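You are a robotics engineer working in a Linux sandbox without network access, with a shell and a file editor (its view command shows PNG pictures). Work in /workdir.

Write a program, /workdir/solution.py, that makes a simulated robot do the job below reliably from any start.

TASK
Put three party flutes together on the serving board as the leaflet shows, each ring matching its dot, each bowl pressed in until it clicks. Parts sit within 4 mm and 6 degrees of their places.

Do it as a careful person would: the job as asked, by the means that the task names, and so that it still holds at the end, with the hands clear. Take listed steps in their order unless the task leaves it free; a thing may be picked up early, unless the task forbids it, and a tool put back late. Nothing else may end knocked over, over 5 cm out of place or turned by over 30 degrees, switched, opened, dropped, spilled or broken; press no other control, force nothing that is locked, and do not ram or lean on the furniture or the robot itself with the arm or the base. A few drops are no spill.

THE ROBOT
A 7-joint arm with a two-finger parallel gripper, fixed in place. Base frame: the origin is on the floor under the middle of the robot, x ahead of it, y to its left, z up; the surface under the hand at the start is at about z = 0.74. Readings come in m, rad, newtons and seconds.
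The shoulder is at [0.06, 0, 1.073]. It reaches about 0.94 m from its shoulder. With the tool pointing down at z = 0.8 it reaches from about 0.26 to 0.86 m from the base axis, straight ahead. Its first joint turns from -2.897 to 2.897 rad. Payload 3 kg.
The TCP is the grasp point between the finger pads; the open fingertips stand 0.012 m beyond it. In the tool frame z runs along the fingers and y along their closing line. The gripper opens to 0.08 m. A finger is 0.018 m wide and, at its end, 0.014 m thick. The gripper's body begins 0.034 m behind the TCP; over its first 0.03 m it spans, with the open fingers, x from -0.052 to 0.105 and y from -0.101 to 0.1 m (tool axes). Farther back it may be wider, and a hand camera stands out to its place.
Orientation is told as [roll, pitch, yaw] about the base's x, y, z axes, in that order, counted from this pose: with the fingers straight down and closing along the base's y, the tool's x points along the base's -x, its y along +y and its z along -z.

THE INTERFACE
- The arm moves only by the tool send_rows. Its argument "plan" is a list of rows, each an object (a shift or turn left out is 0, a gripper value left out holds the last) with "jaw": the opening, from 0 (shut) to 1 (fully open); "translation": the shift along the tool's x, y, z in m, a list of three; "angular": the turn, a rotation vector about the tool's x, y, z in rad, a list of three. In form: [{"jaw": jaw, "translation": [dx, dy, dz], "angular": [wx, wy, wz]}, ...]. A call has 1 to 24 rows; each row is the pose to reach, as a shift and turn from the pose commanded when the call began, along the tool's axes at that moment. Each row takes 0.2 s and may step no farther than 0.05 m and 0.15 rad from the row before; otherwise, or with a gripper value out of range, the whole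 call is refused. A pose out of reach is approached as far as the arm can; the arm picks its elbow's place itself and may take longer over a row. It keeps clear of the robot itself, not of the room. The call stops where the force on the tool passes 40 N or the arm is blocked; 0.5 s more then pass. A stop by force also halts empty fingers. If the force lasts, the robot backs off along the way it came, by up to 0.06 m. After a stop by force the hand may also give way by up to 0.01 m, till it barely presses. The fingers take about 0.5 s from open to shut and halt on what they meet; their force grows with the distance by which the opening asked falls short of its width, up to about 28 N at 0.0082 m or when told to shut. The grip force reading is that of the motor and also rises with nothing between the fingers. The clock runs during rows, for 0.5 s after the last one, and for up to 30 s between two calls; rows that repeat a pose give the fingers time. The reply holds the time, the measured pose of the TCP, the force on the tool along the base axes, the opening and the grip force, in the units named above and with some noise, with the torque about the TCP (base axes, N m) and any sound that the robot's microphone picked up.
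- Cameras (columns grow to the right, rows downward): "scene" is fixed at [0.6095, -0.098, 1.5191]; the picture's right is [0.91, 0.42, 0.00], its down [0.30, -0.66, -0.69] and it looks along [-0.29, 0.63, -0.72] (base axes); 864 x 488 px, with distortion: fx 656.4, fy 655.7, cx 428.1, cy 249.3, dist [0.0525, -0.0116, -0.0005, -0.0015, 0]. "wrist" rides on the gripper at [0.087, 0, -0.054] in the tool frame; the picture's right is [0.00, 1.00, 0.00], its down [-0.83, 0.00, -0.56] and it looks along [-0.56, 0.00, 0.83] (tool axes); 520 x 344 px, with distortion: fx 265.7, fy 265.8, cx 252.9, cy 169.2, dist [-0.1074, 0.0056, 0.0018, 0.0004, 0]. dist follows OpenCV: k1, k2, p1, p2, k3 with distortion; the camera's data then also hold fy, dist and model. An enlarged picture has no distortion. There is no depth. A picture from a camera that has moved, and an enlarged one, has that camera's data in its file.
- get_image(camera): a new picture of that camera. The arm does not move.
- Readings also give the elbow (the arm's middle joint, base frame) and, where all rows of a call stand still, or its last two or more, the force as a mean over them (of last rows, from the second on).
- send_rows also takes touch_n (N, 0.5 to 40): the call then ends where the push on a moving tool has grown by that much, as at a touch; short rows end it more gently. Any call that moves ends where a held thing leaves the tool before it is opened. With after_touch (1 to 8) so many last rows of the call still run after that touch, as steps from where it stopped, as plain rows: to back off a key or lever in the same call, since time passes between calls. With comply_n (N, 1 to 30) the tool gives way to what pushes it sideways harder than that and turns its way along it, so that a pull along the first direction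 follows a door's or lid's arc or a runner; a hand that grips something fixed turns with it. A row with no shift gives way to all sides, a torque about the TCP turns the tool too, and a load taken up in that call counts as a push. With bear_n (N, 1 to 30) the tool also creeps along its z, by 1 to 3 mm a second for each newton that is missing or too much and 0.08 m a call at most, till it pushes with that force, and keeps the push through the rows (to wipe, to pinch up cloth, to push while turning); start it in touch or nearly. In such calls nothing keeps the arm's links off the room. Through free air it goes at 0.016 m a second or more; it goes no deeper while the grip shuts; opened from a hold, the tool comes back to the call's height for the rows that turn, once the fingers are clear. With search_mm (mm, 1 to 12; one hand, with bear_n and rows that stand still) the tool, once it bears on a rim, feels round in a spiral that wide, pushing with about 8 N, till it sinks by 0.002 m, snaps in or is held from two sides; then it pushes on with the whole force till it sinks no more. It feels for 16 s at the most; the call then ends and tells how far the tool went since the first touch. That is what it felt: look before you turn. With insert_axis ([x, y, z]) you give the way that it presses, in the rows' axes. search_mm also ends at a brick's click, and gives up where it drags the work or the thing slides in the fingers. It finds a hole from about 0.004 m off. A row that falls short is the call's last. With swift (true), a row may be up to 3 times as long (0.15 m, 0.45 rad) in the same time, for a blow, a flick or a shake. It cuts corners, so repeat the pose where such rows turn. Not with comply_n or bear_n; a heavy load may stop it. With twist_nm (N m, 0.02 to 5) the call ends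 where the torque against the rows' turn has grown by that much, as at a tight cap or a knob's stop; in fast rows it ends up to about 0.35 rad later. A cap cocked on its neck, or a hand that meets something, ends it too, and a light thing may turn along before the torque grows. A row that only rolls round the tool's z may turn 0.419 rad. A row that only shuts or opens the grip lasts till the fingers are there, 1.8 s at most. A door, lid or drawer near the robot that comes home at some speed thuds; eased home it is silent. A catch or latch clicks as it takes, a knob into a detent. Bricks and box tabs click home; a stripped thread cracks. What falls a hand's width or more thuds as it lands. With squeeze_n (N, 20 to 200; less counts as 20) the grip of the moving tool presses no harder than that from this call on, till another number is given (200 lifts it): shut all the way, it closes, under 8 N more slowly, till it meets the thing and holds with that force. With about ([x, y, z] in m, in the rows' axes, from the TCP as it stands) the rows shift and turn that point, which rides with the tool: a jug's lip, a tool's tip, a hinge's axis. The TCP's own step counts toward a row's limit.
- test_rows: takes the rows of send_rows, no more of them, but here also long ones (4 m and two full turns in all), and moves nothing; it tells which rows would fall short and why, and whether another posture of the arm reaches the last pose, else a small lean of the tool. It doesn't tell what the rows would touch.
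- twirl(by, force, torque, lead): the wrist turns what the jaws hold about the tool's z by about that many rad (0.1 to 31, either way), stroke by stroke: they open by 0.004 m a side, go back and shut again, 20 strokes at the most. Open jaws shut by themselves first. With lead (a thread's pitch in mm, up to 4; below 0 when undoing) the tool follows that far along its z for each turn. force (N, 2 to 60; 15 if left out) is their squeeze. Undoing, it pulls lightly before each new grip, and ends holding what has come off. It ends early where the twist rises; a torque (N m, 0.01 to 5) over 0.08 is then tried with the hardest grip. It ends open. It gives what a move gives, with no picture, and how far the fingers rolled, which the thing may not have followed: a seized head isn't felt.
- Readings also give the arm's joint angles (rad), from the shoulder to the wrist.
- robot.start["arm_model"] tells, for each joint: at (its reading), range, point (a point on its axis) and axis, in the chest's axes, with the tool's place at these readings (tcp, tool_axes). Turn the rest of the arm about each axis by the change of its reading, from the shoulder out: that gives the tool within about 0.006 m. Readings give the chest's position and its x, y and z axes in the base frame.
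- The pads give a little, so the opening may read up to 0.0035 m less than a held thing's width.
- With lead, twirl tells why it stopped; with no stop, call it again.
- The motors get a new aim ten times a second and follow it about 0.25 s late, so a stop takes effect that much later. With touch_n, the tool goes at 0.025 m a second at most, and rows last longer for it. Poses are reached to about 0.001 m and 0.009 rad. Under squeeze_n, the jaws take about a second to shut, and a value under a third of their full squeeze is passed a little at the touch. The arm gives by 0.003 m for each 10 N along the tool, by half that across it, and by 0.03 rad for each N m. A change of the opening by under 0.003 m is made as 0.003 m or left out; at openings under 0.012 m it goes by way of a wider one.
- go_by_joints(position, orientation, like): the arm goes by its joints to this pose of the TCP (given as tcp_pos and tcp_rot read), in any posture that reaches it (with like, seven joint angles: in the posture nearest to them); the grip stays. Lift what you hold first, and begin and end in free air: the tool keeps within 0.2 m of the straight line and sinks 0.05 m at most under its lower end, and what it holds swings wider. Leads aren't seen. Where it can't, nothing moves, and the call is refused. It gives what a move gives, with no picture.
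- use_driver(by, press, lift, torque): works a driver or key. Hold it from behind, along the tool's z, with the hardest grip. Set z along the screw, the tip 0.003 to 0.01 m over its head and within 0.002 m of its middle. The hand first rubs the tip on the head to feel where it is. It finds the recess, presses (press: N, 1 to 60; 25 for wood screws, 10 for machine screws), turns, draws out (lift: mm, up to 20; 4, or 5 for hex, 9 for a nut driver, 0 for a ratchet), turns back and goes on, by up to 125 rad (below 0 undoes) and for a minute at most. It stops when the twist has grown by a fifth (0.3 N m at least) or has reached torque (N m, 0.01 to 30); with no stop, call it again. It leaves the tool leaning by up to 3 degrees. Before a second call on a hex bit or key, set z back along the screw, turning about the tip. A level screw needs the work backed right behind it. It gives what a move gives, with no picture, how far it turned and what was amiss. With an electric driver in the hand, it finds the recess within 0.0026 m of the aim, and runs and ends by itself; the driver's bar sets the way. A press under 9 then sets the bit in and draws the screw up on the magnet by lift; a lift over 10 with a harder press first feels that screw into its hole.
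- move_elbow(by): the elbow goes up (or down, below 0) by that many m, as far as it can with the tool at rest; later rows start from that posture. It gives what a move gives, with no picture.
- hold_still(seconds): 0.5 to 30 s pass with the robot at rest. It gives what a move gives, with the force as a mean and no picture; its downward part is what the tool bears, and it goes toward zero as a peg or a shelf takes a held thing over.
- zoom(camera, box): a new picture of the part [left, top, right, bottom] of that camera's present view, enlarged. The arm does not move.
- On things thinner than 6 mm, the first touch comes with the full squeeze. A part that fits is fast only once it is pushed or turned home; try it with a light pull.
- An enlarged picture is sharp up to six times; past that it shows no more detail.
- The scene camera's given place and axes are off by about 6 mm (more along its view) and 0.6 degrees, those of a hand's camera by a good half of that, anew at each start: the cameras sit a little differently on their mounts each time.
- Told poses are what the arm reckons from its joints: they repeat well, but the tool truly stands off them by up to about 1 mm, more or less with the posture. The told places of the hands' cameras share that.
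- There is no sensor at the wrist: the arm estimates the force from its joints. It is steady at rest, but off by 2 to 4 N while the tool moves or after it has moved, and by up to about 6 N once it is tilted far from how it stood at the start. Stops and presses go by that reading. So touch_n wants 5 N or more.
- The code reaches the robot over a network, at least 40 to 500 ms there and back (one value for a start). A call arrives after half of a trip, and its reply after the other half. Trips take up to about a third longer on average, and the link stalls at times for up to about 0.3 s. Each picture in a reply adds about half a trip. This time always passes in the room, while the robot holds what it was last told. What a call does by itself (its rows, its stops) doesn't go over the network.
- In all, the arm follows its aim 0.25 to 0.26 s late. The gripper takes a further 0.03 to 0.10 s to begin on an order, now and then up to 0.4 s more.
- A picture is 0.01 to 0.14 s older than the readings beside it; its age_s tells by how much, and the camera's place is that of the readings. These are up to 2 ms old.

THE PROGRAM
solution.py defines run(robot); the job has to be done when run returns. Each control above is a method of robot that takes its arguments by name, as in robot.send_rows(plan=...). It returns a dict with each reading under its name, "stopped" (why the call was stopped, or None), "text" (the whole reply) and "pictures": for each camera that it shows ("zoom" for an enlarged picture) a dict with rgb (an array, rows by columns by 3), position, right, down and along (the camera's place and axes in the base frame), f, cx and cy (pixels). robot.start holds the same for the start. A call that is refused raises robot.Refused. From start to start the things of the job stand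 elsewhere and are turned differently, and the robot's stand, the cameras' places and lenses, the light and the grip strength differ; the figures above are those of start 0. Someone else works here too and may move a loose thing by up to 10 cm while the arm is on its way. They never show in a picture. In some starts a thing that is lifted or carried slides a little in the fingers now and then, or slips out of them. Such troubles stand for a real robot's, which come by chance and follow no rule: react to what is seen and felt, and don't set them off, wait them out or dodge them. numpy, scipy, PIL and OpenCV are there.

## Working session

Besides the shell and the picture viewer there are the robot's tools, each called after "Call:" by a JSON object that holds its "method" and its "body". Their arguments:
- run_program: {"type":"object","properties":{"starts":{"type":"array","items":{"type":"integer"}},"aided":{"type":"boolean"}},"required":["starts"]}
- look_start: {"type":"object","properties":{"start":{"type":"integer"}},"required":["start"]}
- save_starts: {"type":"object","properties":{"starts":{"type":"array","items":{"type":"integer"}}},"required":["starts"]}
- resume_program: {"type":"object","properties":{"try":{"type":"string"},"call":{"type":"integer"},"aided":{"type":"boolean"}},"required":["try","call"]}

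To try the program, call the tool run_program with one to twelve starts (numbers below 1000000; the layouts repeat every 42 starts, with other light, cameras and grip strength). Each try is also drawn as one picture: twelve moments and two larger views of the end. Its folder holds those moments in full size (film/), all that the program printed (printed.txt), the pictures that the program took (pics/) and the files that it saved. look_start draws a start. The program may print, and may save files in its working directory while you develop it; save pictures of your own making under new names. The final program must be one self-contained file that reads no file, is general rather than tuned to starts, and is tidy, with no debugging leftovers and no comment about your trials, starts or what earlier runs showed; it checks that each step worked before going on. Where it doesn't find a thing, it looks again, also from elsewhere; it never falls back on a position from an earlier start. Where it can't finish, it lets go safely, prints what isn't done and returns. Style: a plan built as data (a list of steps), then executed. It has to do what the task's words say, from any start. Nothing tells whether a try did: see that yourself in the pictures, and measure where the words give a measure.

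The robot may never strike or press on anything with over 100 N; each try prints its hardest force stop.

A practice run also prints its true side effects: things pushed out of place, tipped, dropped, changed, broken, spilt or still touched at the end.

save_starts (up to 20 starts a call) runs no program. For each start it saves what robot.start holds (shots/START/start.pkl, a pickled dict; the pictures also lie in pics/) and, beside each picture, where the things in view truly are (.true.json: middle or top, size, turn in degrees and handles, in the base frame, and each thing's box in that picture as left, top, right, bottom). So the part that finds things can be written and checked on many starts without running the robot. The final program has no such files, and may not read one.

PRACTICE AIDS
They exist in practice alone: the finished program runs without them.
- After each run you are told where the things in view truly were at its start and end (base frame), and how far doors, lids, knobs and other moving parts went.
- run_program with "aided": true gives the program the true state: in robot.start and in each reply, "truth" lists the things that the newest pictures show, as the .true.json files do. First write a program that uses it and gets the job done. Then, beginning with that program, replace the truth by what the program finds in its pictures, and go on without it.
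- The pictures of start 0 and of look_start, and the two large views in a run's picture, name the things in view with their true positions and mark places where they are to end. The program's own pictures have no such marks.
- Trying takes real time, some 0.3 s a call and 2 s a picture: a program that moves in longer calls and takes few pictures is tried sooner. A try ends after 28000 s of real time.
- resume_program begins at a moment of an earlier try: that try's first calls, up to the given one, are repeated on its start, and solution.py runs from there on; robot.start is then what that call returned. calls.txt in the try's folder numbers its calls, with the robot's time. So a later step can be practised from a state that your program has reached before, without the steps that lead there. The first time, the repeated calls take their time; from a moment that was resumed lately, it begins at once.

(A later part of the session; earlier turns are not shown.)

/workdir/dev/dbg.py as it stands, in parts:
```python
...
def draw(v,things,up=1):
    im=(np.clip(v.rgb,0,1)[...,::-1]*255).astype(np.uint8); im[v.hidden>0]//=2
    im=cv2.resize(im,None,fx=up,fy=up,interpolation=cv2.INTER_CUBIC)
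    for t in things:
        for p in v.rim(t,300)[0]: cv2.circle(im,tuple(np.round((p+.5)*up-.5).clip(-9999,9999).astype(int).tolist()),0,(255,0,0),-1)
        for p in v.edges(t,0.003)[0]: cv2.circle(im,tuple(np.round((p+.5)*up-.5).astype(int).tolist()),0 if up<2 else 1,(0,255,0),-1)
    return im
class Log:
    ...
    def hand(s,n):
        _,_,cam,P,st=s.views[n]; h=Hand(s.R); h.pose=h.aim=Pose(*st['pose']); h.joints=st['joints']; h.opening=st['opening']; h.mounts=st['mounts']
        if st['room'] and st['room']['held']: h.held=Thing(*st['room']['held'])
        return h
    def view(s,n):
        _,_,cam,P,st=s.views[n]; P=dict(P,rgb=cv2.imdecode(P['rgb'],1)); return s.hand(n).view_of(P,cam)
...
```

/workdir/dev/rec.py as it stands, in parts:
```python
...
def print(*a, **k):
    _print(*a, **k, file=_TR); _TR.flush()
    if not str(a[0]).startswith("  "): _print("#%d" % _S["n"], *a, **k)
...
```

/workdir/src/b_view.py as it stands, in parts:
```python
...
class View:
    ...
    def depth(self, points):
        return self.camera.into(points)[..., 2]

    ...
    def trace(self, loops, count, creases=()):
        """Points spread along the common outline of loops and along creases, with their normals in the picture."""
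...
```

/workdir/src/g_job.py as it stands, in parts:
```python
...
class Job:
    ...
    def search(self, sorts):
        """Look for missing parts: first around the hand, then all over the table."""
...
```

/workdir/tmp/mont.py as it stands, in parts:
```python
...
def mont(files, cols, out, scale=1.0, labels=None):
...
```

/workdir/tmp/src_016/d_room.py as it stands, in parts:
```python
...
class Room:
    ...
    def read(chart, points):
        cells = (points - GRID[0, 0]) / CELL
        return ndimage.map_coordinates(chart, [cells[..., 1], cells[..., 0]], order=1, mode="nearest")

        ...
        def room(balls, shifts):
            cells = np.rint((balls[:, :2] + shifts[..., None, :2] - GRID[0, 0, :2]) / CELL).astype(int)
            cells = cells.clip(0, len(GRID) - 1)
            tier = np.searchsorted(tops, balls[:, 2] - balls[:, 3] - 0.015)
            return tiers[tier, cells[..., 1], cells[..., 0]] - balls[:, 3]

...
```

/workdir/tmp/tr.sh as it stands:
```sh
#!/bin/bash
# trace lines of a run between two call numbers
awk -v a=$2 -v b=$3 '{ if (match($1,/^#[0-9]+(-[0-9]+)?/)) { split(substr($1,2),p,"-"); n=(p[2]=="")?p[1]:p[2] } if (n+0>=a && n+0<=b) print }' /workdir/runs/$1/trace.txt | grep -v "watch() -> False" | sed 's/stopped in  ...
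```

Call:
{"method": "run_program", "body": {"starts": [30,33,42,43,44,46,48,50,52,54,55,56]}}

```text
start 30: the program ran to its end; ended at 607 s after 387 calls; force stops 0; side effects: none; picture: runs/017_start30/film.png
truly, at the start (base frame, m): serving board middle [0.456, 0.055, 0.749], turned 115.0 degrees; flute foot middle [0.536, 0.348, 0.756], turned -120.0 degrees; red marker ring middle [0.654, -0.003, 0.745], turned -87.0 degrees; flute foot middle [0.687, 0.344, 0.756], turned 98.0 degrees; teal marker ring middle [0.546, -0.21, 0.745], turned -66.0 degrees; flute foot middle [0.701, 0.219, 0.756], turned 76.0 degrees; purple marker ring middle [0.713, -0.126, 0.745], turned 77.0 degrees; flute bowl middle [0.648, -0.061, 0.816], turned -84.0 degrees; flute bowl middle [0.569, -0.289, 0.816], turned -56.0 degrees; flute bowl middle [0.731, -0.066, 0.816], turned -94.0 degrees
truly, at the end (base frame, m): 
#104 put the ring at the red dot: the ring left the fingers
#136 put the ring at the red dot: a bowl had to be moved to get at the ring
#156 put the ring at the red dot: a bowl had to be moved to get at the ring
#177 put the ring at the red dot: a bowl had to be moved to get at the ring
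#200 put the ring at the red dot: a bowl had to be moved to get at the ring
#223 put the ring at the red dot: a bowl had to be moved to get at the ring
#245 put the ring at the red dot: a bowl had to be moved to get at the ring
#266 put the ring at the red dot: a bowl had to be moved to get at the ring
#387 Not done: put the ring at the red dot; put the bowl at the red dot; press the bowl at the red dot till it clicks
#387 END calls=387 clock=607 cpu=91

start 33: the program ran to its end; ended at 569 s after 324 calls; force stops 0; side effects: none; picture: runs/017_start33/film.png
truly, at the start (base frame, m): serving board middle [0.602, 0.104, 0.749], turned 93.0 degrees; flute foot middle [0.72, 0.251, 0.756], turned 109.0 degrees; red marker ring middle [0.817, -0.161, 0.745], turned -125.0 degrees; flute foot middle [0.766, 0.37, 0.756], turned 29.0 degrees; teal marker ring middle [0.679, 0.325, 0.745], turned 148.0 degrees; flute foot middle [0.849, 0.175, 0.756], turned 15.0 degrees; purple marker ring middle [0.825, 0.012, 0.745], turned -28.0 degrees; flute bowl middle [0.604, -0.088, 0.816], turned -82.0 degrees; flute bowl middle [0.672, -0.167, 0.816], turned -105.0 degrees; flute bowl middle [0.797, -0.081, 0.816], turned -114.0 degrees
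truly, at the end (base frame, m): serving board middle [0.6, 0.105, 0.749], turned 94.0 degrees; flute foot middle [0.584, 0.192, 0.768], turned 106.0 degrees; red marker ring middle [0.596, 0.017, 0.765], turned 48.0 degrees; flute foot middle [0.59, 0.103, 0.768], turned 82.0 degrees; teal marker ring middle [0.591, 0.102, 0.765], turned 126.0 degrees; flute foot middle [0.595, 0.017, 0.768], turned -79.0 degrees; purple marker ring middle [0.583, 0.192, 0.765], turned -69.0 degrees; flute bowl middle [0.59, 0.103, 0.848], turned -141.0 degrees; flute bowl middle [0.584, 0.192, 0.848], turned -132.0 degrees; flute bowl middle [0.595, 0.017, 0.848], turned -114.0 degrees; flute leaflet middle [1.032, 0.096, 0.873], turned -95.0 degrees
#75 put the foot at the red dot: the foot is not as it was seen
#93 put the foot at the red dot: the foot left the fingers
#232 put the bowl at the purple dot: the bowl was not seen in its place
#324 The three flutes are put together.
#324 END calls=324 clock=568 cpu=67

start 42: the program ran to its end; ended at 478 s after 266 calls; force stops 0; side effects: none; picture: runs/017_start42/film.png
truly, at the start (base frame, m): 
truly, at the end (base frame, m): serving board middle [0.357, 0.527, 0.749], turned -45.0 degrees; flute foot middle [0.426, 0.471, 0.768], turned 62.0 degrees; red marker ring middle [0.302, 0.595, 0.765], turned 78.0 degrees; flute foot middle [0.301, 0.595, 0.768], turned 67.0 degrees; teal marker ring middle [0.364, 0.534, 0.765], turned -147.0 degrees; flute foot middle [0.364, 0.534, 0.768], turned -179.0 degrees; purple marker ring middle [0.426, 0.472, 0.765], turned 160.0 degrees; flute bowl middle [0.301, 0.595, 0.848], turned 89.0 degrees; flute bowl middle [0.364, 0.534, 0.848], turned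 -24.0 degrees; flute bowl middle [0.426, 0.471, 0.848], turned -87.0 degrees; flute leaflet middle [0.647, 0.699, 0.873], turned -49.0 degrees
#266 The three flutes are put together.
#266 END calls=266 clock=477 cpu=56

start 43: the program ran to its end; ended at 420 s after 257 calls; force stops 0; side effects: none; picture: runs/017_start43/film.png
truly, at the start (base frame, m): serving board middle [0.472, 0.127, 0.749], turned 7.0 degrees; flute foot middle [0.444, 0.262, 0.756], turned 141.0 degrees; red marker ring middle [0.514, 0.001, 0.745], turned -84.0 degrees; flute foot middle [0.534, 0.49, 0.756], turned -18.0 degrees; teal marker ring middle [0.336, 0.32, 0.745], turned -5.0 degrees; flute foot middle [0.557, 0.274, 0.756], turned 63.0 degrees; purple marker ring middle [0.593, 0.376, 0.745], turned -35.0 degrees; flute bowl middle [0.457, -0.084, 0.816], turned -68.0 degrees; flute bowl middle [0.6, -0.165, 0.816], turned -122.0 degrees; flute bowl middle [0.579, -0.067, 0.816], turned -96.0 degrees; e-shaped letter middle [0.59, -0.374, 0.794], turned -90.0 degrees; s-shaped letter middle [0.59, -0.45, 0.794], turned 90.0 degrees
truly, at the end (base frame, m): serving board middle [0.472, 0.127, 0.749], turned 7.0 degrees; flute foot middle [0.382, 0.126, 0.768], turned 90.0 degrees; red marker ring middle [0.382, 0.127, 0.765], turned -133.0 degrees; flute foot middle [0.559, 0.148, 0.768], turned -70.0 degrees; teal marker ring middle [0.471, 0.138, 0.765], turned -66.0 degrees; flute foot middle [0.471, 0.137, 0.768], turned 92.0 degrees; purple marker ring middle [0.559, 0.148, 0.765], turned -51.0 degrees; flute bowl middle [0.559, 0.148, 0.848], turned -179.0 degrees; flute bowl middle [0.471, 0.137, 0.848], turned -125.0 degrees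; flute bowl middle [0.382, 0.126, 0.848], turned -127.0 degrees
#257 The three flutes are put together.
#257 END calls=257 clock=419 cpu=56

start 44: the program ran to its end; ended at 446 s after 283 calls; force stops 0; side effects: none; picture: runs/017_start44/film.png
truly, at the start (base frame, m): 
truly, at the end (base frame, m): serving board middle [0.337, 0.406, 0.749], turned 68.0 degrees; flute foot middle [0.359, 0.492, 0.768], turned 114.0 degrees; red marker ring middle [0.296, 0.327, 0.765], turned 139.0 degrees; flute foot middle [0.327, 0.409, 0.768], turned -125.0 degrees; teal marker ring middle [0.326, 0.409, 0.765], turned 86.0 degrees; flute foot middle [0.296, 0.328, 0.768], turned 62.0 degrees; purple marker ring middle [0.358, 0.493, 0.765], turned -14.0 degrees; flute bowl middle [0.327, 0.409, 0.848], turned -28.0 degrees; flute bowl middle [0.359, 0.492, 0.848], turned -88.0 degrees; flute bowl middle [0.296, 0.328, 0.848], turned -137.0 degrees
#283 The three flutes are put together.
#283 END calls=283 clock=446 cpu=56

start 46: the program ran to its end; ended at 522 s after 301 calls; force stops 0; side effects: none; picture: runs/017_start46/film.png
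truly, at the start (base frame, m): 
truly, at the end (base frame, m): serving board middle [0.544, 0.107, 0.749], turned 155.0 degrees; flute foot middle [0.618, 0.061, 0.768], turned 110.0 degrees; red marker ring middle [0.617, 0.061, 0.765], turned -41.0 degrees; flute foot middle [0.538, 0.097, 0.768], turned 111.0 degrees; teal marker ring middle [0.538, 0.097, 0.765], turned -12.0 degrees; flute foot middle [0.46, 0.134, 0.768], turned -2.0 degrees; purple marker ring middle [0.46, 0.135, 0.765], turned 138.0 degrees; flute bowl middle [0.538, 0.097, 0.848], turned -95.0 degrees; flute bowl middle [0.618, 0.061, 0.848], turned 128.0 degrees; flute bowl middle [0.46, 0.134, 0.848], turned -147.0 degrees
#301 The three flutes are put together.
#301 END calls=301 clock=522 cpu=61

start 48: the program ran to its end; ended at 402 s after 283 calls; force stops 0; side effects: none; picture: runs/017_start48/film.png
truly, at the start (base frame, m): 
truly, at the end (base frame, m): serving board middle [0.43, 0.353, 0.749], turned -167.0 degrees; flute foot middle [0.433, 0.343, 0.768], turned -78.0 degrees; red marker ring middle [0.518, 0.362, 0.765], turned 106.0 degrees; flute foot middle [0.519, 0.362, 0.768], turned 20.0 degrees; teal marker ring middle [0.432, 0.343, 0.765], turned 135.0 degrees; flute foot middle [0.347, 0.323, 0.768], turned 24.0 degrees; purple marker ring middle [0.347, 0.323, 0.765], turned 178.0 degrees; flute bowl middle [0.433, 0.343, 0.848], turned -134.0 degrees; flute bowl middle [0.519, 0.362, 0.848], turned 36.0 degrees; flute bowl middle [0.347, 0.323, 0.848], turned -82.0 degrees
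#283 The three flutes are put together.
#283 END calls=283 clock=402 cpu=58

start 50: the program ran to its end; ended at 480 s after 303 calls; force stops 0; side effects: none; picture: runs/017_start50/film.png
truly, at the start (base frame, m): serving board middle [0.493, 0.526, 0.749], turned -62.0 degrees; flute foot middle [0.243, 0.656, 0.756], turned 44.0 degrees; red marker ring middle [0.679, 0.305, 0.745], turned -166.0 degrees; flute foot middle [0.325, 0.696, 0.756], turned -82.0 degrees; teal marker ring middle [0.304, 0.457, 0.745], turned -63.0 degrees; flute foot middle [0.438, 0.78, 0.756], turned -43.0 degrees; purple marker ring middle [0.674, 0.53, 0.745], turned -7.0 degrees; flute bowl middle [0.486, 0.304, 0.816], turned -40.0 degrees; flute bowl middle [0.598, 0.288, 0.816], turned -27.0 degrees; flute bowl middle [0.691, 0.385, 0.816], turned -53.0 degrees
truly, at the end (base frame, m): serving board middle [0.493, 0.526, 0.749], turned -62.0 degrees; flute foot middle [0.462, 0.608, 0.768], turned 11.0 degrees; red marker ring middle [0.462, 0.608, 0.765], turned -150.0 degrees; flute foot middle [0.503, 0.53, 0.768], turned -148.0 degrees; teal marker ring middle [0.503, 0.53, 0.765], turned -85.0 degrees; flute foot middle [0.543, 0.454, 0.768], turned -125.0 degrees; purple marker ring middle [0.544, 0.454, 0.765], turned 45.0 degrees; flute bowl middle [0.503, 0.53, 0.848], turned 95.0 degrees; flute bowl middle [0.462, 0.608, 0.848], turned 156.0 degrees; flute bowl middle [0.543, 0.454, 0.848], turned -134.0 degrees; flute leaflet middle [0.779, 0.653, 0.873], turned -44.0 degrees
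#90 put the foot at the purple dot: the foot is not as it was seen
#303 The three flutes are put together.
#303 END calls=303 clock=479 cpu=58

start 52: the program ran to its end; ended at 473 s after 293 calls; force stops 0; side effects: none; picture: runs/017_start52/film.png
truly, at the start (base frame, m): 
truly, at the end (base frame, m): serving board middle [0.497, 0.532, 0.749], turned -46.0 degrees; flute foot middle [0.442, 0.603, 0.768], turned -88.0 degrees; red marker ring middle [0.443, 0.603, 0.765], turned 117.0 degrees; flute foot middle [0.505, 0.539, 0.768], turned -45.0 degrees; teal marker ring middle [0.506, 0.54, 0.765], turned 158.0 degrees; flute foot middle [0.566, 0.476, 0.768], turned -54.0 degrees; purple marker ring middle [0.566, 0.476, 0.765], turned -61.0 degrees; flute bowl middle [0.442, 0.603, 0.848], turned -149.0 degrees; flute bowl middle [0.505, 0.539, 0.848], turned -139.0 degrees; flute bowl middle [0.566, 0.476, 0.848], turned -135.0 degrees; flute leaflet middle [0.806, 0.708, 0.873], turned -51.0 degrees
#90 put the foot at the purple dot: the fingers missed the foot
#293 The three flutes are put together.
#293 END calls=293 clock=473 cpu=58

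start 54: the program ran to its end; ended at 465 s after 289 calls; force stops 0; side effects: none; picture: runs/017_start54/film.png
truly, at the start (base frame, m): 
truly, at the end (base frame, m): serving board middle [0.303, 0.402, 0.749], turned 58.0 degrees; flute foot middle [0.34, 0.482, 0.768], turned 86.0 degrees; red marker ring middle [0.248, 0.332, 0.765], turned 22.0 degrees; flute foot middle [0.294, 0.409, 0.768], turned 102.0 degrees; teal marker ring middle [0.295, 0.408, 0.765], turned 37.0 degrees; flute foot middle [0.248, 0.332, 0.768], turned 64.0 degrees; purple marker ring middle [0.339, 0.482, 0.765], turned 104.0 degrees; flute bowl middle [0.294, 0.409, 0.848], turned -33.0 degrees; flute bowl middle [0.34, 0.482, 0.848], turned 160.0 degrees; flute bowl middle [0.248, 0.332, 0.848], turned -56.0 degrees
#54 put the foot at the teal dot: the foot is not as it was seen
#255 put the bowl at the red dot: the bowl is not where it was seen
#289 The three flutes are put together.
#289 END calls=289 clock=465 cpu=62

start 55: the program ran to its end; ended at 444 s after 268 calls; force stops 0; side effects: none; picture: runs/017_start55/film.png
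truly, at the start (base frame, m): 
truly, at the end (base frame, m): serving board middle [0.573, 0.129, 0.749], turned -86.0 degrees; flute foot middle [0.576, 0.217, 0.768], turned -20.0 degrees; red marker ring middle [0.576, 0.217, 0.765], turned -14.0 degrees; flute foot middle [0.583, 0.129, 0.768], turned 0.0 degrees; teal marker ring middle [0.582, 0.129, 0.765], turned 136.0 degrees; flute foot middle [0.59, 0.042, 0.768], turned 115.0 degrees; purple marker ring middle [0.59, 0.042, 0.765], turned 20.0 degrees; flute bowl middle [0.576, 0.217, 0.848], turned -162.0 degrees; flute bowl middle [0.583, 0.129, 0.848], turned 146.0 degrees; flute bowl middle [0.59, 0.042, 0.848], turned -131.0 degrees; flute leaflet middle [0.905, 0.021, 0.873], turned -94.0 degrees
#268 The three flutes are put together.
#268 END calls=268 clock=444 cpu=59

start 56: the program ran to its end; ended at 474 s after 330 calls; force stops 1, the hardest at 40 N; side effects: none; picture: runs/017_start56/film.png
truly, at the start (base frame, m): serving board middle [0.219, 0.634, 0.749], turned -1.0 degrees; flute foot middle [0.211, 0.75, 0.756], turned -172.0 degrees; red marker ring middle [0.485, 0.671, 0.745], turned -122.0 degrees; flute foot middle [0.169, 0.459, 0.756], turned 49.0 degrees; teal marker ring middle [0.015, 0.826, 0.745], turned 126.0 degrees; flute foot middle [-0.15, 0.727, 0.756], turned -22.0 degrees; purple marker ring middle [0.259, 0.461, 0.745], turned 165.0 degrees; flute bowl middle [0.389, 0.496, 0.816], turned -32.0 degrees; flute bowl middle [0.467, 0.562, 0.816], turned -15.0 degrees; flute bowl middle [0.423, 0.753, 0.816], turned 34.0 degrees
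truly, at the end (base frame, m): serving board middle [0.219, 0.634, 0.749], turned -1.0 degrees; flute foot middle [0.218, 0.643, 0.768], turned -127.0 degrees; red marker ring middle [0.131, 0.648, 0.765], turned -85.0 degrees; flute foot middle [0.131, 0.647, 0.768], turned -22.0 degrees; teal marker ring middle [0.219, 0.644, 0.765], turned 67.0 degrees; flute foot middle [0.307, 0.641, 0.768], turned -79.0 degrees; purple marker ring middle [0.307, 0.641, 0.765], turned 158.0 degrees; flute bowl middle [0.307, 0.641, 0.848], turned -149.0 degrees; flute bowl middle [0.218, 0.643, 0.848], turned 143.0 degrees; flute bowl middle [0.131, 0.647, 0.848], turned 138.0 degrees; flute leaflet middle [0.285, 0.978, 0.873], turned 5.0 degrees
#87 put the foot at the red dot: the foot is not as it was seen
#330 The three flutes are put together.
#330 END calls=330 clock=474 cpu=64
```

```bash
cd /workdir && tmp/tr.sh 017_start30 90 140 | cut -c1-200; echo; grep -n -B14 -A12 "passed its limit" runs/017_start56/trace.txt | cut -c1-200; echo; tmp/tr.sh 017_start33 215 240
```

```text
#91-91 t=150 cpu=0.5 sits(view, ('foot', 'purple')) -> True 
#70-91 t=150 cpu=5.9 fit_part(foot, purple) -> None 
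#91-91 t=150 cpu=0.9 plan([168], 0.0500) -> Route(joints=False n=37 rise=5 z=[ 0.   -0.43 -0.9 ]) 
#91-102 t=175 cpu=2.1 pick([1 ring], [7 ring]) -> True w=0.0299 q=[ 0.68  0.83 -0.6   1.98 -0.02  0.54  1.81]
#102-102 t=175 cpu=0.8 plan([48]) -> Route(joints=False n=46 rise=1 z=[-0.31  0.31 -0.9 ]) 
#104 stop=row 11: the held thing left the tool; the commanded pose is now the measured one heard=None F=[-1.1, -0.3, 0.4]
#102-104 t=179 carry([1 ring], 0.0290) RAISED
#91-104 t=179 fit_part(ring, red) RAISED
put the ring at the red dot: the ring left the fingers
#104-104 t=179 cpu=0.2 plan([100]) -> Route(joints=False n=10 rise=6 z=[-0.32 -0.04 -0.95]) 
#108-108 t=185 cpu=0.2 plan([100]) -> Route(joints=False n=8 rise=0 z=[-0.04 -0.07 -1.  ]) 
#111-111 t=190 cpu=0.2 plan([100]) -> Route(joints=False n=14 rise=2 z=[-0.06  0.05 -1.  ]) 
#108-115 t=197 cpu=1.1 examine(('ring', 'red'), [0.58   0.0777 0.76  ]) -> ring/red@[0.5751 0.0759 0.7552]^[ 0.997 -0.077  0.006] 
#104-115 t=197 cpu=1.8 search([('ring', 'red')]) -> None 
bowl/pink@[ 0.7297 -0.0622  0.74  ]^[0. 0. 1.]
bowl/pink@[ 0.5706 -0.2847  0.74  ]^[0. 0. 1.]
ring/purple@[ 0.713  -0.1256  0.74  ]^[0. 0. 1.]
bowl/pink@[ 0.6481 -0.0613  0.74  ]^[0. 0. 1.]
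ring/teal@[ 0.5455 -0.2096  0.74  ]^[0. 0. 1.]
ring/red@[0.5751 0.0759 0.7552]^[ 0.997 -0.077  0.006]
#115-115 t=197 cpu=0.4 plan([168], 0.0500) -> None 
#115-115 t=197 cpu=0.5 pick([1 ring], [7 ring]) -> False w=0.0800 q=[ 0.58  0.13 -0.38  2.35  0.16  0.72  0.84]
#115-115 t=197 cpu=0.4 plan([168], 0.0400) -> Route(joints=False n=7 rise=2 z=[-0.  0. -1.]) 
#115-124 t=211 cpu=1.9 pick([1 bowl], [7 bowl]) -> True w=0.0122 q=[ 0.32  0.43 -0.43  2.07  0.28  0.7   0.22]
#124-124 t=211 cpu=0.5 plan([608]) -> Route(joints=False n=21 rise=1 z=[ 0.  0. -1.]) 
#129-130 t=220 cpu=1.3 check_grip() -> None bowl/pink@[ 0.0001 -0.      0.1392]^[-0.  0. -1.]
#124-133 t=225 cpu=2.0 carry([36 bowl], 0.0060) -> bowl/pink@[ 0.44 -0.4   0.74]^[0. 0. 1.] q=[-0.1   0.39 -0.71  2.2   0.41  0.69  0.08]
#134 stop=row 3: TOUCH heard=None F=[-0.2, -1.8, 1.6]
#133-134 t=226 cpu=0.0 lower(bowl/pink@[ 0.44 -0.4   0.74]^[0. 0. 1.], 0.0120) -> 0.0063 [-0.2 -1.8  1.6]
#124-136 t=229 cpu=2.0 put_aside() -> None 
#104-136 t=229 fit_part(ring, red) RAISED
put the ring at the red dot: a bowl had to be moved to get at the ring
#136-136 t=229 cpu=0.5 plan([168], 0.0500) -> None 
#136-136 t=229 cpu=0.5 pick([1 ring], [7 ring]) -> False w=0.0284 q=[-0.03  0.25 -0.8   2.18  0.26  0.8   0.18]
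#136-136 t=229 cpu=0.5 plan([168], 0.0400) -> Route(joints=False n=12 rise=1 z=[-0.  0. -1.]) 

115-   #236-264 t=377 cpu=2.5 carry([1 bowl], 0.0170) -> bowl/pink@[0.2192 0.644  0.9235]^[-0. -0. -1.] q=[ 1.82  0.62 -0.35  2.14 -2.46  1.12 -3.24]
116-   #264-265 t=379 cpu=0.0 lower(bowl/pink@[0.2192 0.644  0.9235]^[-0. -0. -1.], 0.0010) -> 0.0015 [ 3.3 -3.3  4.6]
117-      #271 stop=None heard=snap F=[3.1, -6.5, 21.7]
118-   #265-272 t=384 cpu=0.0 press(('bowl', 'teal'), 0.0035) -> 21.7000 [ 4.1 -1.8  0. ]
119-   #275-275 t=387 cpu=0.6 sits(view, ('bowl', 'teal')) -> True 
120-   #222-275 t=387 cpu=5.1 fit_part(bowl, teal) -> None 
121-   #275-275 t=387 cpu=0.8 plan([48], 0.0800) -> Route(joints=False n=64 rise=6 z=[-0.38  0.92 -0.  ]) 
122-   #279-281 t=405 cpu=0.2 watch() -> False 
123-   #275-290 t=418 cpu=1.8 pick([1 bowl], [1 bowl]) -> True w=0.0430 q=[ 1.04  1.35 -0.17  0.99  2.12  1.25  0.77]
124-   #290-290 t=418 cpu=3.2 plan([48]) -> Route(joints=True n=19 rise=4 z=[ 0.5   0.87 -0.  ]) 
125-   #310-311 t=444 cpu=0.1 watch() -> False 
126-   #313-314 t=447 cpu=0.9 check_grip() -> None bowl/pink@[-0.0573 -0.      0.0019]^[1.    0.    0.005]
127-   #290-315 t=449 cpu=4.3 carry([1 bowl], 0.0170) -> bowl/pink@[0.1312 0.6463 0.9235]^[-0. -0. -1.] q=[ 1.76  0.57 -0.15  2.19 -2.51  1.21 -3.3 ]
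128-   #315-316 t=451 cpu=0.0 lower(bowl/pink@[0.1312 0.6463 0.9235]^[-0. -0. -1.], 0.0010) -> 0.0019 [ 3.9 -4.6  5.5]
129:      #320 stop=stopped in row 1: the force on the tool passed its limit at 40 N (the readings are from after the stop); the commanded pose is now the measured one heard=snap F=[3.6, -5.2, 1.5]
130-   #316-321 t=456 cpu=0.0 press(('bowl', 'red'), 0.0039) -> 14.4000 [ 3.9 -4.2  0.6]
131-   #324-324 t=458 cpu=0.6 sits(view, ('bowl', 'red')) -> True 
132-   #275-324 t=458 cpu=6.8 fit_part(bowl, red) -> None 
133-   #324-324 t=458 cpu=0.4 plan([100]) -> Route(joints=False n=50 rise=6 z=[-0.01 -0.32 -0.95]) 
134-   #330-330 t=474 cpu=0.6 sits(view, ('bowl', 'red')) -> True 
135-   #330-330 t=474 cpu=0.7 sits(view, ('bowl', 'teal')) -> True 
136-   #330-330 t=474 cpu=0.6 sits(view, ('bowl', 'purple')) -> True 
137-   #330-330 t=474 cpu=0.0 sits(view, ('ring', 'red')) -> True 
138-   #330-330 t=474 cpu=0.0 sits(view, ('ring', 'teal')) -> True 
139-   #330-330 t=474 cpu=0.0 sits(view, ('ring', 'purple')) -> True 
140-   #330-330 t=474 cpu=0.5 sits(view, ('foot', 'red')) -> True 
141-   #330-330 t=474 cpu=0.5 sits(view, ('foot', 'teal')) -> True 

#207-218 t=389 cpu=3.7 carry([1 bowl], 0.0170) -> bowl/pink@[0.5863 0.1921 0.9238]^[-0. -0. -1.] q=[ 0.57  0.5  -0.45  2.45  2.42  1.54 -2.83]
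#219 stop=row 7: TOUCH heard=None F=[4.4, 1.0, 2.0]
#218-219 t=391 cpu=0.0 lower(bowl/pink@[0.5863 0.1921 0.9238]^[-0. -0. -1.], 0.0010) -> 0.0031 [4.4 1.  2. ]
#219-228 t=400 cpu=0.0 press(('bowl', 'purple'), 0.0051) -> 32.7000 [2.2 2.  7.6]
#228-229 t=400 cpu=1.2 check_grip() -> None bowl/pink@[-0.0594  0.      0.0013]^[ 1.    -0.    -0.001]
#232-232 t=406 cpu=0.7 sits(view, ('bowl', 'purple')) -> None 
#193-232 t=406 fit_part(bowl, purple) RAISED
put the bowl at the purple dot: the bowl was not seen in its place
#232-232 t=406 cpu=0.3 plan([100]) -> Route(joints=False n=33 rise=6 z=[ 0.32  0.02 -0.95]) 
#237-237 t=419 cpu=0.0 sits(view, ('bowl', 'red')) -> False 
#237-237 t=419 cpu=0.0 sits(view, ('bowl', 'teal')) -> False 
#237-237 t=419 cpu=0.7 sits(view, ('bowl', 'purple')) -> True 
#237-237 t=419 cpu=0.0 sits(view, ('ring', 'red')) -> True 
#237-237 t=419 cpu=0.0 sits(view, ('ring', 'teal')) -> True 
#237-237 t=419 cpu=0.0 sits(view, ('ring', 'purple')) -> True 
#237-237 t=419 cpu=0.5 sits(view, ('foot', 'red')) -> True 
#237-237 t=419 cpu=0.5 sits(view, ('foot', 'teal')) -> True 
#237-237 t=419 cpu=0.5 sits(view, ('foot', 'purple')) -> True 
#232-237 t=419 cpu=2.8 inspect_board() -> None board [0.5987 0.1052 0.7578] 94.02 ('red', 'teal', 'purple')
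#237-237 t=419 cpu=0.2 plan([24], 0.0310) -> Route(joints=False n=5 rise=0 z=[ 0.  0. -1.]) 
```

View /workdir/runs/017_start30/film.png

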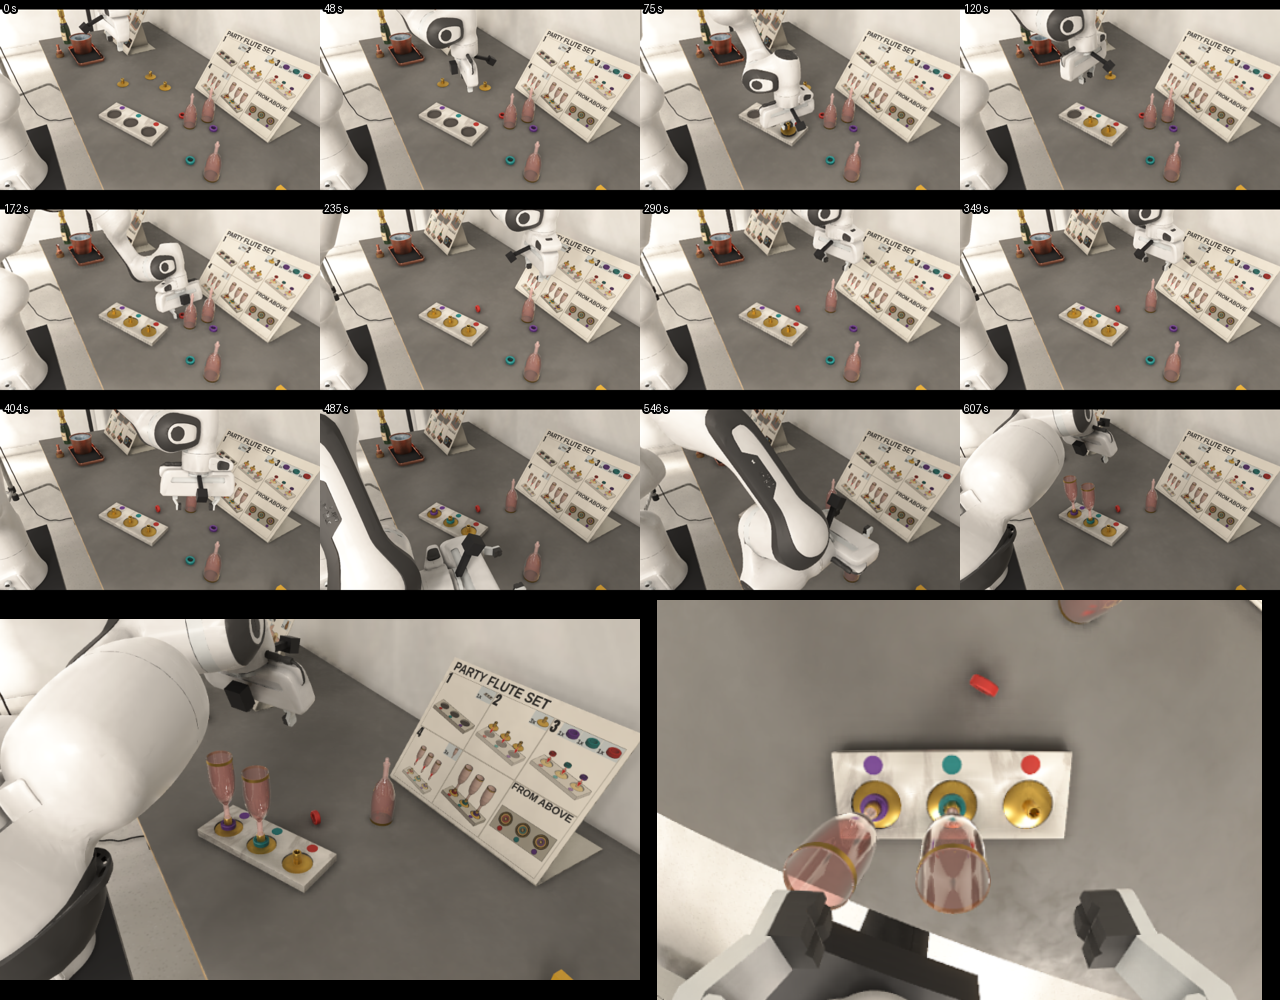

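```bash
cd /workdir && cat > tmp/t16.py <<'E'
exec(open('dev/data.py').read())
run,a,b=sys.argv[1],int(sys.argv[2]),int(sys.argv[3])
L=Log(run)
for m in range(a,b):
    c=L.calls[m]
    print(m,c[2][:6],c[3],c[4].get('tcp_pos'),c[4].get('tcp_rot'),c[4].get('grip_width'),'F',c[4].get('ft_force'),'T',c[4].get('torque'),c[4].get('heard'))
E
python3 tmp/t16.py 017_start33 213 256; tmp/tr.sh 017_start33 200 218; cat > tmp/v.py <<'E'
exec(open('dev/data.py').read())
L=Log(sys.argv[1]); ims=[]; ns=list(map(int,sys.argv[2:]))
for n in ns:
    h=L.hand(n); r=L.room(n); v=L.view(n)
    ims.append(draw(v,[t for t in [h.load]+r.loose+r.seats if t and v.depth(t.middle)>0.03],1 if len(ns)>4 else 1.5))
mont(ims,min(len(ims),3 if len(ns)>4 else 2),'tmp/a.png',labels=ns)
E
python3 tmp/v.py 017_start33 215 229 232 237 2>&1 | tail -1
```

```text
213 send_r {'touch_n': 14} [0.5857, 0.1903, 0.8954] [2.499, -1.567, -1.583] 0.0452 F [2.9, 0.0, 1.5] T [-0.3, -0.06, 0.24] None
214 get_im {'camera': 'wrist'} None None None F None T None None
215 send_r {'touch_n': 14} [0.5852, 0.1919, 0.8809] [0.096, -1.567, 0.822] 0.0452 F [2.7, -0.4, 2.6] T [-0.35, 0.02, 0.44] None
216 send_r {'touch_n': 14} [0.5852, 0.1917, 0.8811] [0.129, -1.567, 0.789] 0.0452 F [2.5, -0.4, 2.5] T [-0.36, 0.03, 0.43] None
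217 send_r {'touch_n': 14} [0.5862, 0.1913, 0.8813] [0.129, -1.567, 0.789] 0.0452 F [1.7, -0.7, 2.6] T [-0.45, 0.13, 0.34] None
218 send_r {'touch_n': 14} [0.5862, 0.1914, 0.8813] [0.129, -1.567, 0.789] 0.0452 F [1.5, -0.7, 2.7] T [-0.47, 0.14, 0.32] None
219 send_r {'touch_n': 7} [0.5867, 0.1907, 0.867] [0.218, -1.562, 0.698] 0.0452 F [4.4, 1.0, 2.0] T [-0.45, 0.05, 0.5] None
220 send_r {} [0.5862, 0.1911, 0.866] [0.026, -1.558, 0.89] 0.0452 F [2.7, 0.0, 2.3] T [-0.28, 0.11, 0.25] None
221 send_r {} [0.5862, 0.1915, 0.8657] [-0.025, -1.557, 0.942] 0.0452 F [2.5, 1.4, 10.7] T [-0.64, 0.27, 0.24] None
222 send_r {} [0.5863, 0.1916, 0.8656] [0.019, -1.555, 0.899] 0.0452 F [1.7, 1.7, 13.6] T [-0.78, 0.34, 0.14] None
223 send_r {} [0.5866, 0.1918, 0.8657] [0.048, -1.551, 0.868] 0.0452 F [0.5, 0.8, 18.4] T [-0.76, 0.45, 0.24] None
224 send_r {} [0.5868, 0.1919, 0.8656] [0.078, -1.55, 0.836] 0.0452 F [-1.4, 1.5, 21.8] T [-0.86, 0.74, 0.03] None
225 send_r {} [0.5871, 0.1919, 0.8655] [0.121, -1.548, 0.794] 0.0452 F [-2.2, 0.9, 25.1] T [-1.03, 0.84, 0.02] None
226 send_r {} [0.5869, 0.1921, 0.8654] [-0.002, -1.548, 0.916] 0.0452 F [0.9, 2.7, 29.0] T [-1.08, 0.77, 0.12] None
227 send_r {} [0.5872, 0.1922, 0.8651] [0.044, -1.546, 0.869] 0.0452 F [-0.8, 1.6, 32.7] T [-1.16, 0.91, 0.16] None
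228 send_r {} [0.5862, 0.1915, 0.8661] [0.127, -1.559, 0.789] 0.0452 F [2.2, 2.0, 7.6] T [-0.62, -0.01, 0.4] None
229 get_im {'camera': 'wrist'} None None None F None T None None
230 send_r {} [0.5865, 0.1913, 0.8662] [-0.225, -1.558, 1.143] 0.061 F [3.8, -0.9, 1.4] T [-0.21, -0.33, 0.26] None
231 send_r {} [0.5493, 0.1435, 0.8753] [0.044, -1.568, 0.873] 0.0612 F [3.7, 0.8, 2.7] T [-0.28, 0.06, 0.41] None
232 get_im {'camera': 'wrist'} None None None F None T None None
233 send_r {} [0.5472, 0.1427, 1.0535] [-0.141, -1.569, 1.058] 0.0612 F [2.7, 0.6, 0.6] T [-0.02, -0.17, 0.13] None
234 send_r {} [0.5684, 0.1065, 1.0207] [-0.382, -0.087, 2.623] 0.0799 F [1.6, -0.7, 1.3] T [-0.09, 0.02, -0.03] None
235 send_r {} [0.6309, 0.1068, 1.025] [-0.002, 0.333, -3.082] 0.0799 F [0.9, 0.2, -1.0] T [-0.08, 0.09, 0.22] None
236 send_r {} [0.6309, 0.1065, 1.0251] [-0.004, 0.333, -3.084] 0.0799 F [0.8, 0.0, -1.0] T [-0.07, 0.12, 0.24] None
237 get_im {'camera': 'wrist'} None None None F None T None None
238 send_r {} [0.5803, 0.1922, 0.9612] [-0.003, 0.005, 2.885] 0.0799 F [-0.1, -1.1, 0.4] T [0.11, 0.06, 0.09] None
239 send_r {} [0.5805, 0.1917, 0.9471] [-0.003, 0.005, 2.876] 0.0311 F [-0.5, 0.7, 1.3] T [-0.22, -0.04, 0.17] None
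240 send_r {'touch_n': 14} [0.5819, 0.1923, 0.9483] [-0.003, 0.005, 2.885] 0.0311 F [0.2, 2.1, 0.0] T [-0.38, 0.04, 0.05] None
241 send_r {'touch_n': 14} [0.5824, 0.192, 0.9479] [-0.003, 0.005, 2.885] 0.0311 F [1.2, 0.0, 0.0] T [0.08, 0.1, 0.07] None
242 send_r {'touch_n': 14} [0.5823, 0.1922, 0.9478] [-0.003, 0.005, 2.885] 0.0311 F [1.3, 0.1, -0.3] T [0.06, 0.12, 0.06] None
243 send_r {'touch_n': 7} [0.5832, 0.1927, 0.9374] [-0.002, 0.003, 2.885] 0.0311 F [-0.2, 0.7, 1.9] T [-0.13, 0.08, 0.22] None
244 send_r {} [0.5823, 0.1929, 0.937] [-0.003, 0.005, 2.885] 0.0311 F [0.3, 0.1, 3.7] T [-0.19, -0.04, 0.19] None
245 send_r {} [0.5828, 0.1931, 0.9369] [-0.003, 0.007, 2.885] 0.0311 F [1.0, 0.3, 5.1] T [-0.26, 0.03, 0.12] None
246 send_r {} [0.5833, 0.1927, 0.9369] [-0.005, 0.007, 2.885] 0.0311 F [0.7, 0.4, 8.9] T [-0.15, 0.07, 0.18] None
247 send_r {} [0.5831, 0.193, 0.9367] [-0.005, 0.009, 2.885] 0.0311 F [1.2, 2.0, 11.5] T [-0.3, 0.18, 0.24] None
248 send_r {} [0.583, 0.193, 0.9366] [-0.005, 0.009, 2.885] 0.0311 F [1.1, 1.8, 13.6] T [-0.32, 0.19, 0.23] None
249 send_r {} [0.5833, 0.1931, 0.9364] [-0.007, 0.011, 2.885] 0.0311 F [0.7, 0.9, 16.9] T [-0.24, 0.17, 0.21] None
250 send_r {} [0.584, 0.1937, 0.9366] [-0.005, 0.01, 2.885] 0.0311 F [-0.2, -0.5, 18.9] T [-0.28, 0.11, 0.19] None
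251 send_r {} [0.5843, 0.1935, 0.9355] [-0.003, 0.009, 2.885] 0.0311 F [0.2, -0.3, 22.9] T [-0.19, 0.24, 0.23] snap
252 send_r {} [0.5826, 0.1926, 0.9363] [-0.002, 0.001, 2.885] 0.0311 F [0.4, 1.0, 2.0] T [-0.11, 0.08, 0.16] None
253 send_r {} [0.582, 0.1926, 0.9757] [0.0, 0.001, 2.885] 0.0311 F [0.6, 0.8, -1.0] T [-0.21, 0.02, 0.25] None
254 send_r {} [0.5717, 0.0302, 1.0029] [0.758, 0.024, 0.522] 0.0799 F [1.2, 0.8, 0.5] T [-0.08, 0.17, 0.07] None
255 send_r {} [0.575, -0.1124, 1.0016] [-1.204, 1.565, -2.909] 0.0799 F [2.5, 0.9, 0.2] T [-0.04, -0.17, 0.13] None
#193-207 t=366 cpu=2.2 pick([3 bowl], [1 bowl]) -> True w=0.0436 q=[-0.2   1.04 -0.46  1.74  1.93  1.83  0.5 ]
#207-207 t=366 cpu=2.5 plan([48]) -> Route(joints=False n=32 rise=4 z=[0.61 0.79 0.  ]) 
#213-214 t=383 cpu=1.0 check_grip() -> None bowl/pink@[-0.0599  0.      0.0013]^[ 1.  0. -0.]
#207-218 t=389 cpu=3.7 carry([1 bowl], 0.0170) -> bowl/pink@[0.5863 0.1921 0.9238]^[-0. -0. -1.] q=[ 0.57  0.5  -0.45  2.45  2.42  1.54 -2.83]
KeyError: 215
```

```bash
cd /workdir && cat > tmp/ins.py <<'E'
import sys,glob,re
for d in sorted(glob.glob('/workdir/runs/%s*'%sys.argv[1])):
    out=[];cur=[]
    for l in open(d+'/trace.txt'):
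        m=re.search(r' lower\((\w+)/.* -> (-?[\d.]+)',l)
        if m: cur.append('%.1f'%(float(m[2])*1000))
        m=re.search(r' press\(.* -> (-?[\d.]+)',l)
        if m: cur.append('P%.0f'%float(m[1]))
        m=re.search(r'(fit_part|press_home)\((\w+).*',l)
        if m:
            if cur: out.append((m[2][0] if m[1]=='fit_part' else 'H')+':'+','.join(cur)+('!' if 'RAISED' in l else ''))
            cur=[]
    print(d.split('_start')[1],' '.join(out))
E
python3 tmp/ins.py 017; python3 tmp/ins.py 016; grep -h calibrate_wrist runs/017*/trace.txt | cut -c30-130
```

```text
30 f:-0.6 f:-0.8 f:-0.0 r:6.3! r:0.8! r:0.8! r:0.2! r:0.2! r:0.8! r:0.1! r:0.1 r:0.2 b:1.3,P20 b:1.2,P18
33 f:-0.9 f:-0.3 f:-0.3 r:0.1 r:0.1 r:0.0 b:3.1,P33! H:P23 b:1.2,P18 b:1.5,P17
42 f:-1.1 f:-0.0 f:0.5 r:-0.1 r:0.4 r:-0.0 b:0.7,P23 b:1.1,P20 b:1.3,P20
43 f:0.1 f:-0.1 f:-0.3 r:0.2 r:0.1 r:0.3 b:1.7,P19 b:1.3,P19 b:1.1,P11
44 f:-0.2 f:-0.7 f:0.4 r:0.3 r:0.2 r:0.2 b:1.0,P24 b:0.9,P22 b:1.2,P28
46 f:0.1 f:-0.5 f:-0.5 r:0.4 r:0.5 r:0.3 b:2.4,P19 b:2.0,P20 b:1.9,P21
48 f:0.0 f:0.5 f:0.4 r:0.2 r:0.3 r:0.4 b:0.8,P17 b:1.0,P16 b:1.1,P19
50 f:-0.7 f:5.0,6.3,0.2 f:-0.2 r:-0.0 r:0.3 r:0.4 b:-0.0,P16 b:0.5,P15 b:0.6,P12
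52 f:0.1 f:-1.0 f:0.5 r:0.1 r:-0.2 r:0.2 b:0.9,P18 b:1.2,P19 b:1.0,P24
54 f:-0.4 f:-0.2 f:1.0 r:0.9 r:1.0 r:0.6 b:12.0,1.1,P17 b:0.8,P17 b:0.7,P15
55 f:-0.7 f:-0.0 f:-0.9 r:0.5 r:-0.0 r:0.1 b:0.9,P18 b:1.1,P16 b:0.7,P18
56 f:-0.3 f:-0.1 f:-0.9 r:0.2 r:0.3 r:-0.1 b:1.9,P22 b:1.5,P22 b:1.9,P14
27 f:-0.6 f:-0.1 f:-0.3 r:0.6 r:-0.3 r:-0.2 b:0.9,P18 b:1.0,P21 b:0.9,P23
3 f:-0.6 f:-0.5 f:6.0,6.8,6.4,6.1,6.6,6.3,0.5 r:0.6 r:0.6! r:0.1 r:0.7 b:-0.3,P21 b:0.8,P13 b:0.5,P18
30 f:-0.4 f:-0.7 f:-0.2
33 f:-0.6 f:-0.3 f:-0.0 r:0.8 r:0.3 r:0.3 b:0.7,P24 b:0.9,P24 b:0.6,P16
7 f:-1.3 f:-0.4 f:-0.9 r:0.7 r:-0.1! r:0.5 r:0.1 b:0.9,P24 b:0.6,P18 b:0.6,P22
9 f:-0.0 f:0.2 f:0.8 r:0.3 r:0.6 r:0.6 b:1.5,P21 b:1.4,P16 b:1.1,P16
te_wrist() -> None [ 0.0001  0.0013  0.0069  0.0011 -0.0024  0.0029] board [0.4558 0.0553 0.758 ] 115
te_wrist() -> None [-0.0056  0.0004 -0.0037 -0.0071 -0.0004 -0.0016] board [0.6016 0.1048 0.7578] 93.
ate_wrist() -> None [ 0.0006 -0.0009  0.0042  0.0004  0.001  -0.003 ] board [0.3567 0.5261 0.7577] -4
te_wrist() -> None [ 0.0016 -0.0011 -0.002  -0.0032 -0.0085  0.0066] board [0.4723 0.126  0.7582] 6.9
ate_wrist() -> None [-0.0024  0.002   0.0017 -0.0007  0.0023 -0.0106] board [0.3372 0.4057 0.7582] 69
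te_wrist() -> None [ 0.0015 -0.002  -0.0035 -0.0075  0.0035 -0.0033] board [0.5428 0.1071 0.757 ] 154
te_wrist() -> None [ 0.0013 -0.0016  0.0068  0.0042  0.0034 -0.0058] board [0.4301 0.352  0.7579] -16
ate_wrist() -> None [ 0.0028 -0.0014 -0.0025  0.0054  0.0001  0.0003] board [0.4922 0.5276 0.7584] -6
ate_wrist() -> None [ 0.0029 -0.0008  0.0031 -0.0084  0.0038 -0.0002] board [0.4972 0.5325 0.7579] -4
te_wrist() -> None [ 0.0024 -0.0014  0.0003  0.0034  0.0063 -0.0166] board [0.3031 0.4024 0.7582] 58.
ate_wrist() -> None [ 0.0016 -0.0016  0.0043 -0.0002  0.0049 -0.0074] board [0.5727 0.1286 0.7574] -8
ate_wrist() -> None [-0.0025  0.0038  0.0072 -0.0072  0.0021 -0.0011] board [0.2189 0.6335 0.7575] -1
```

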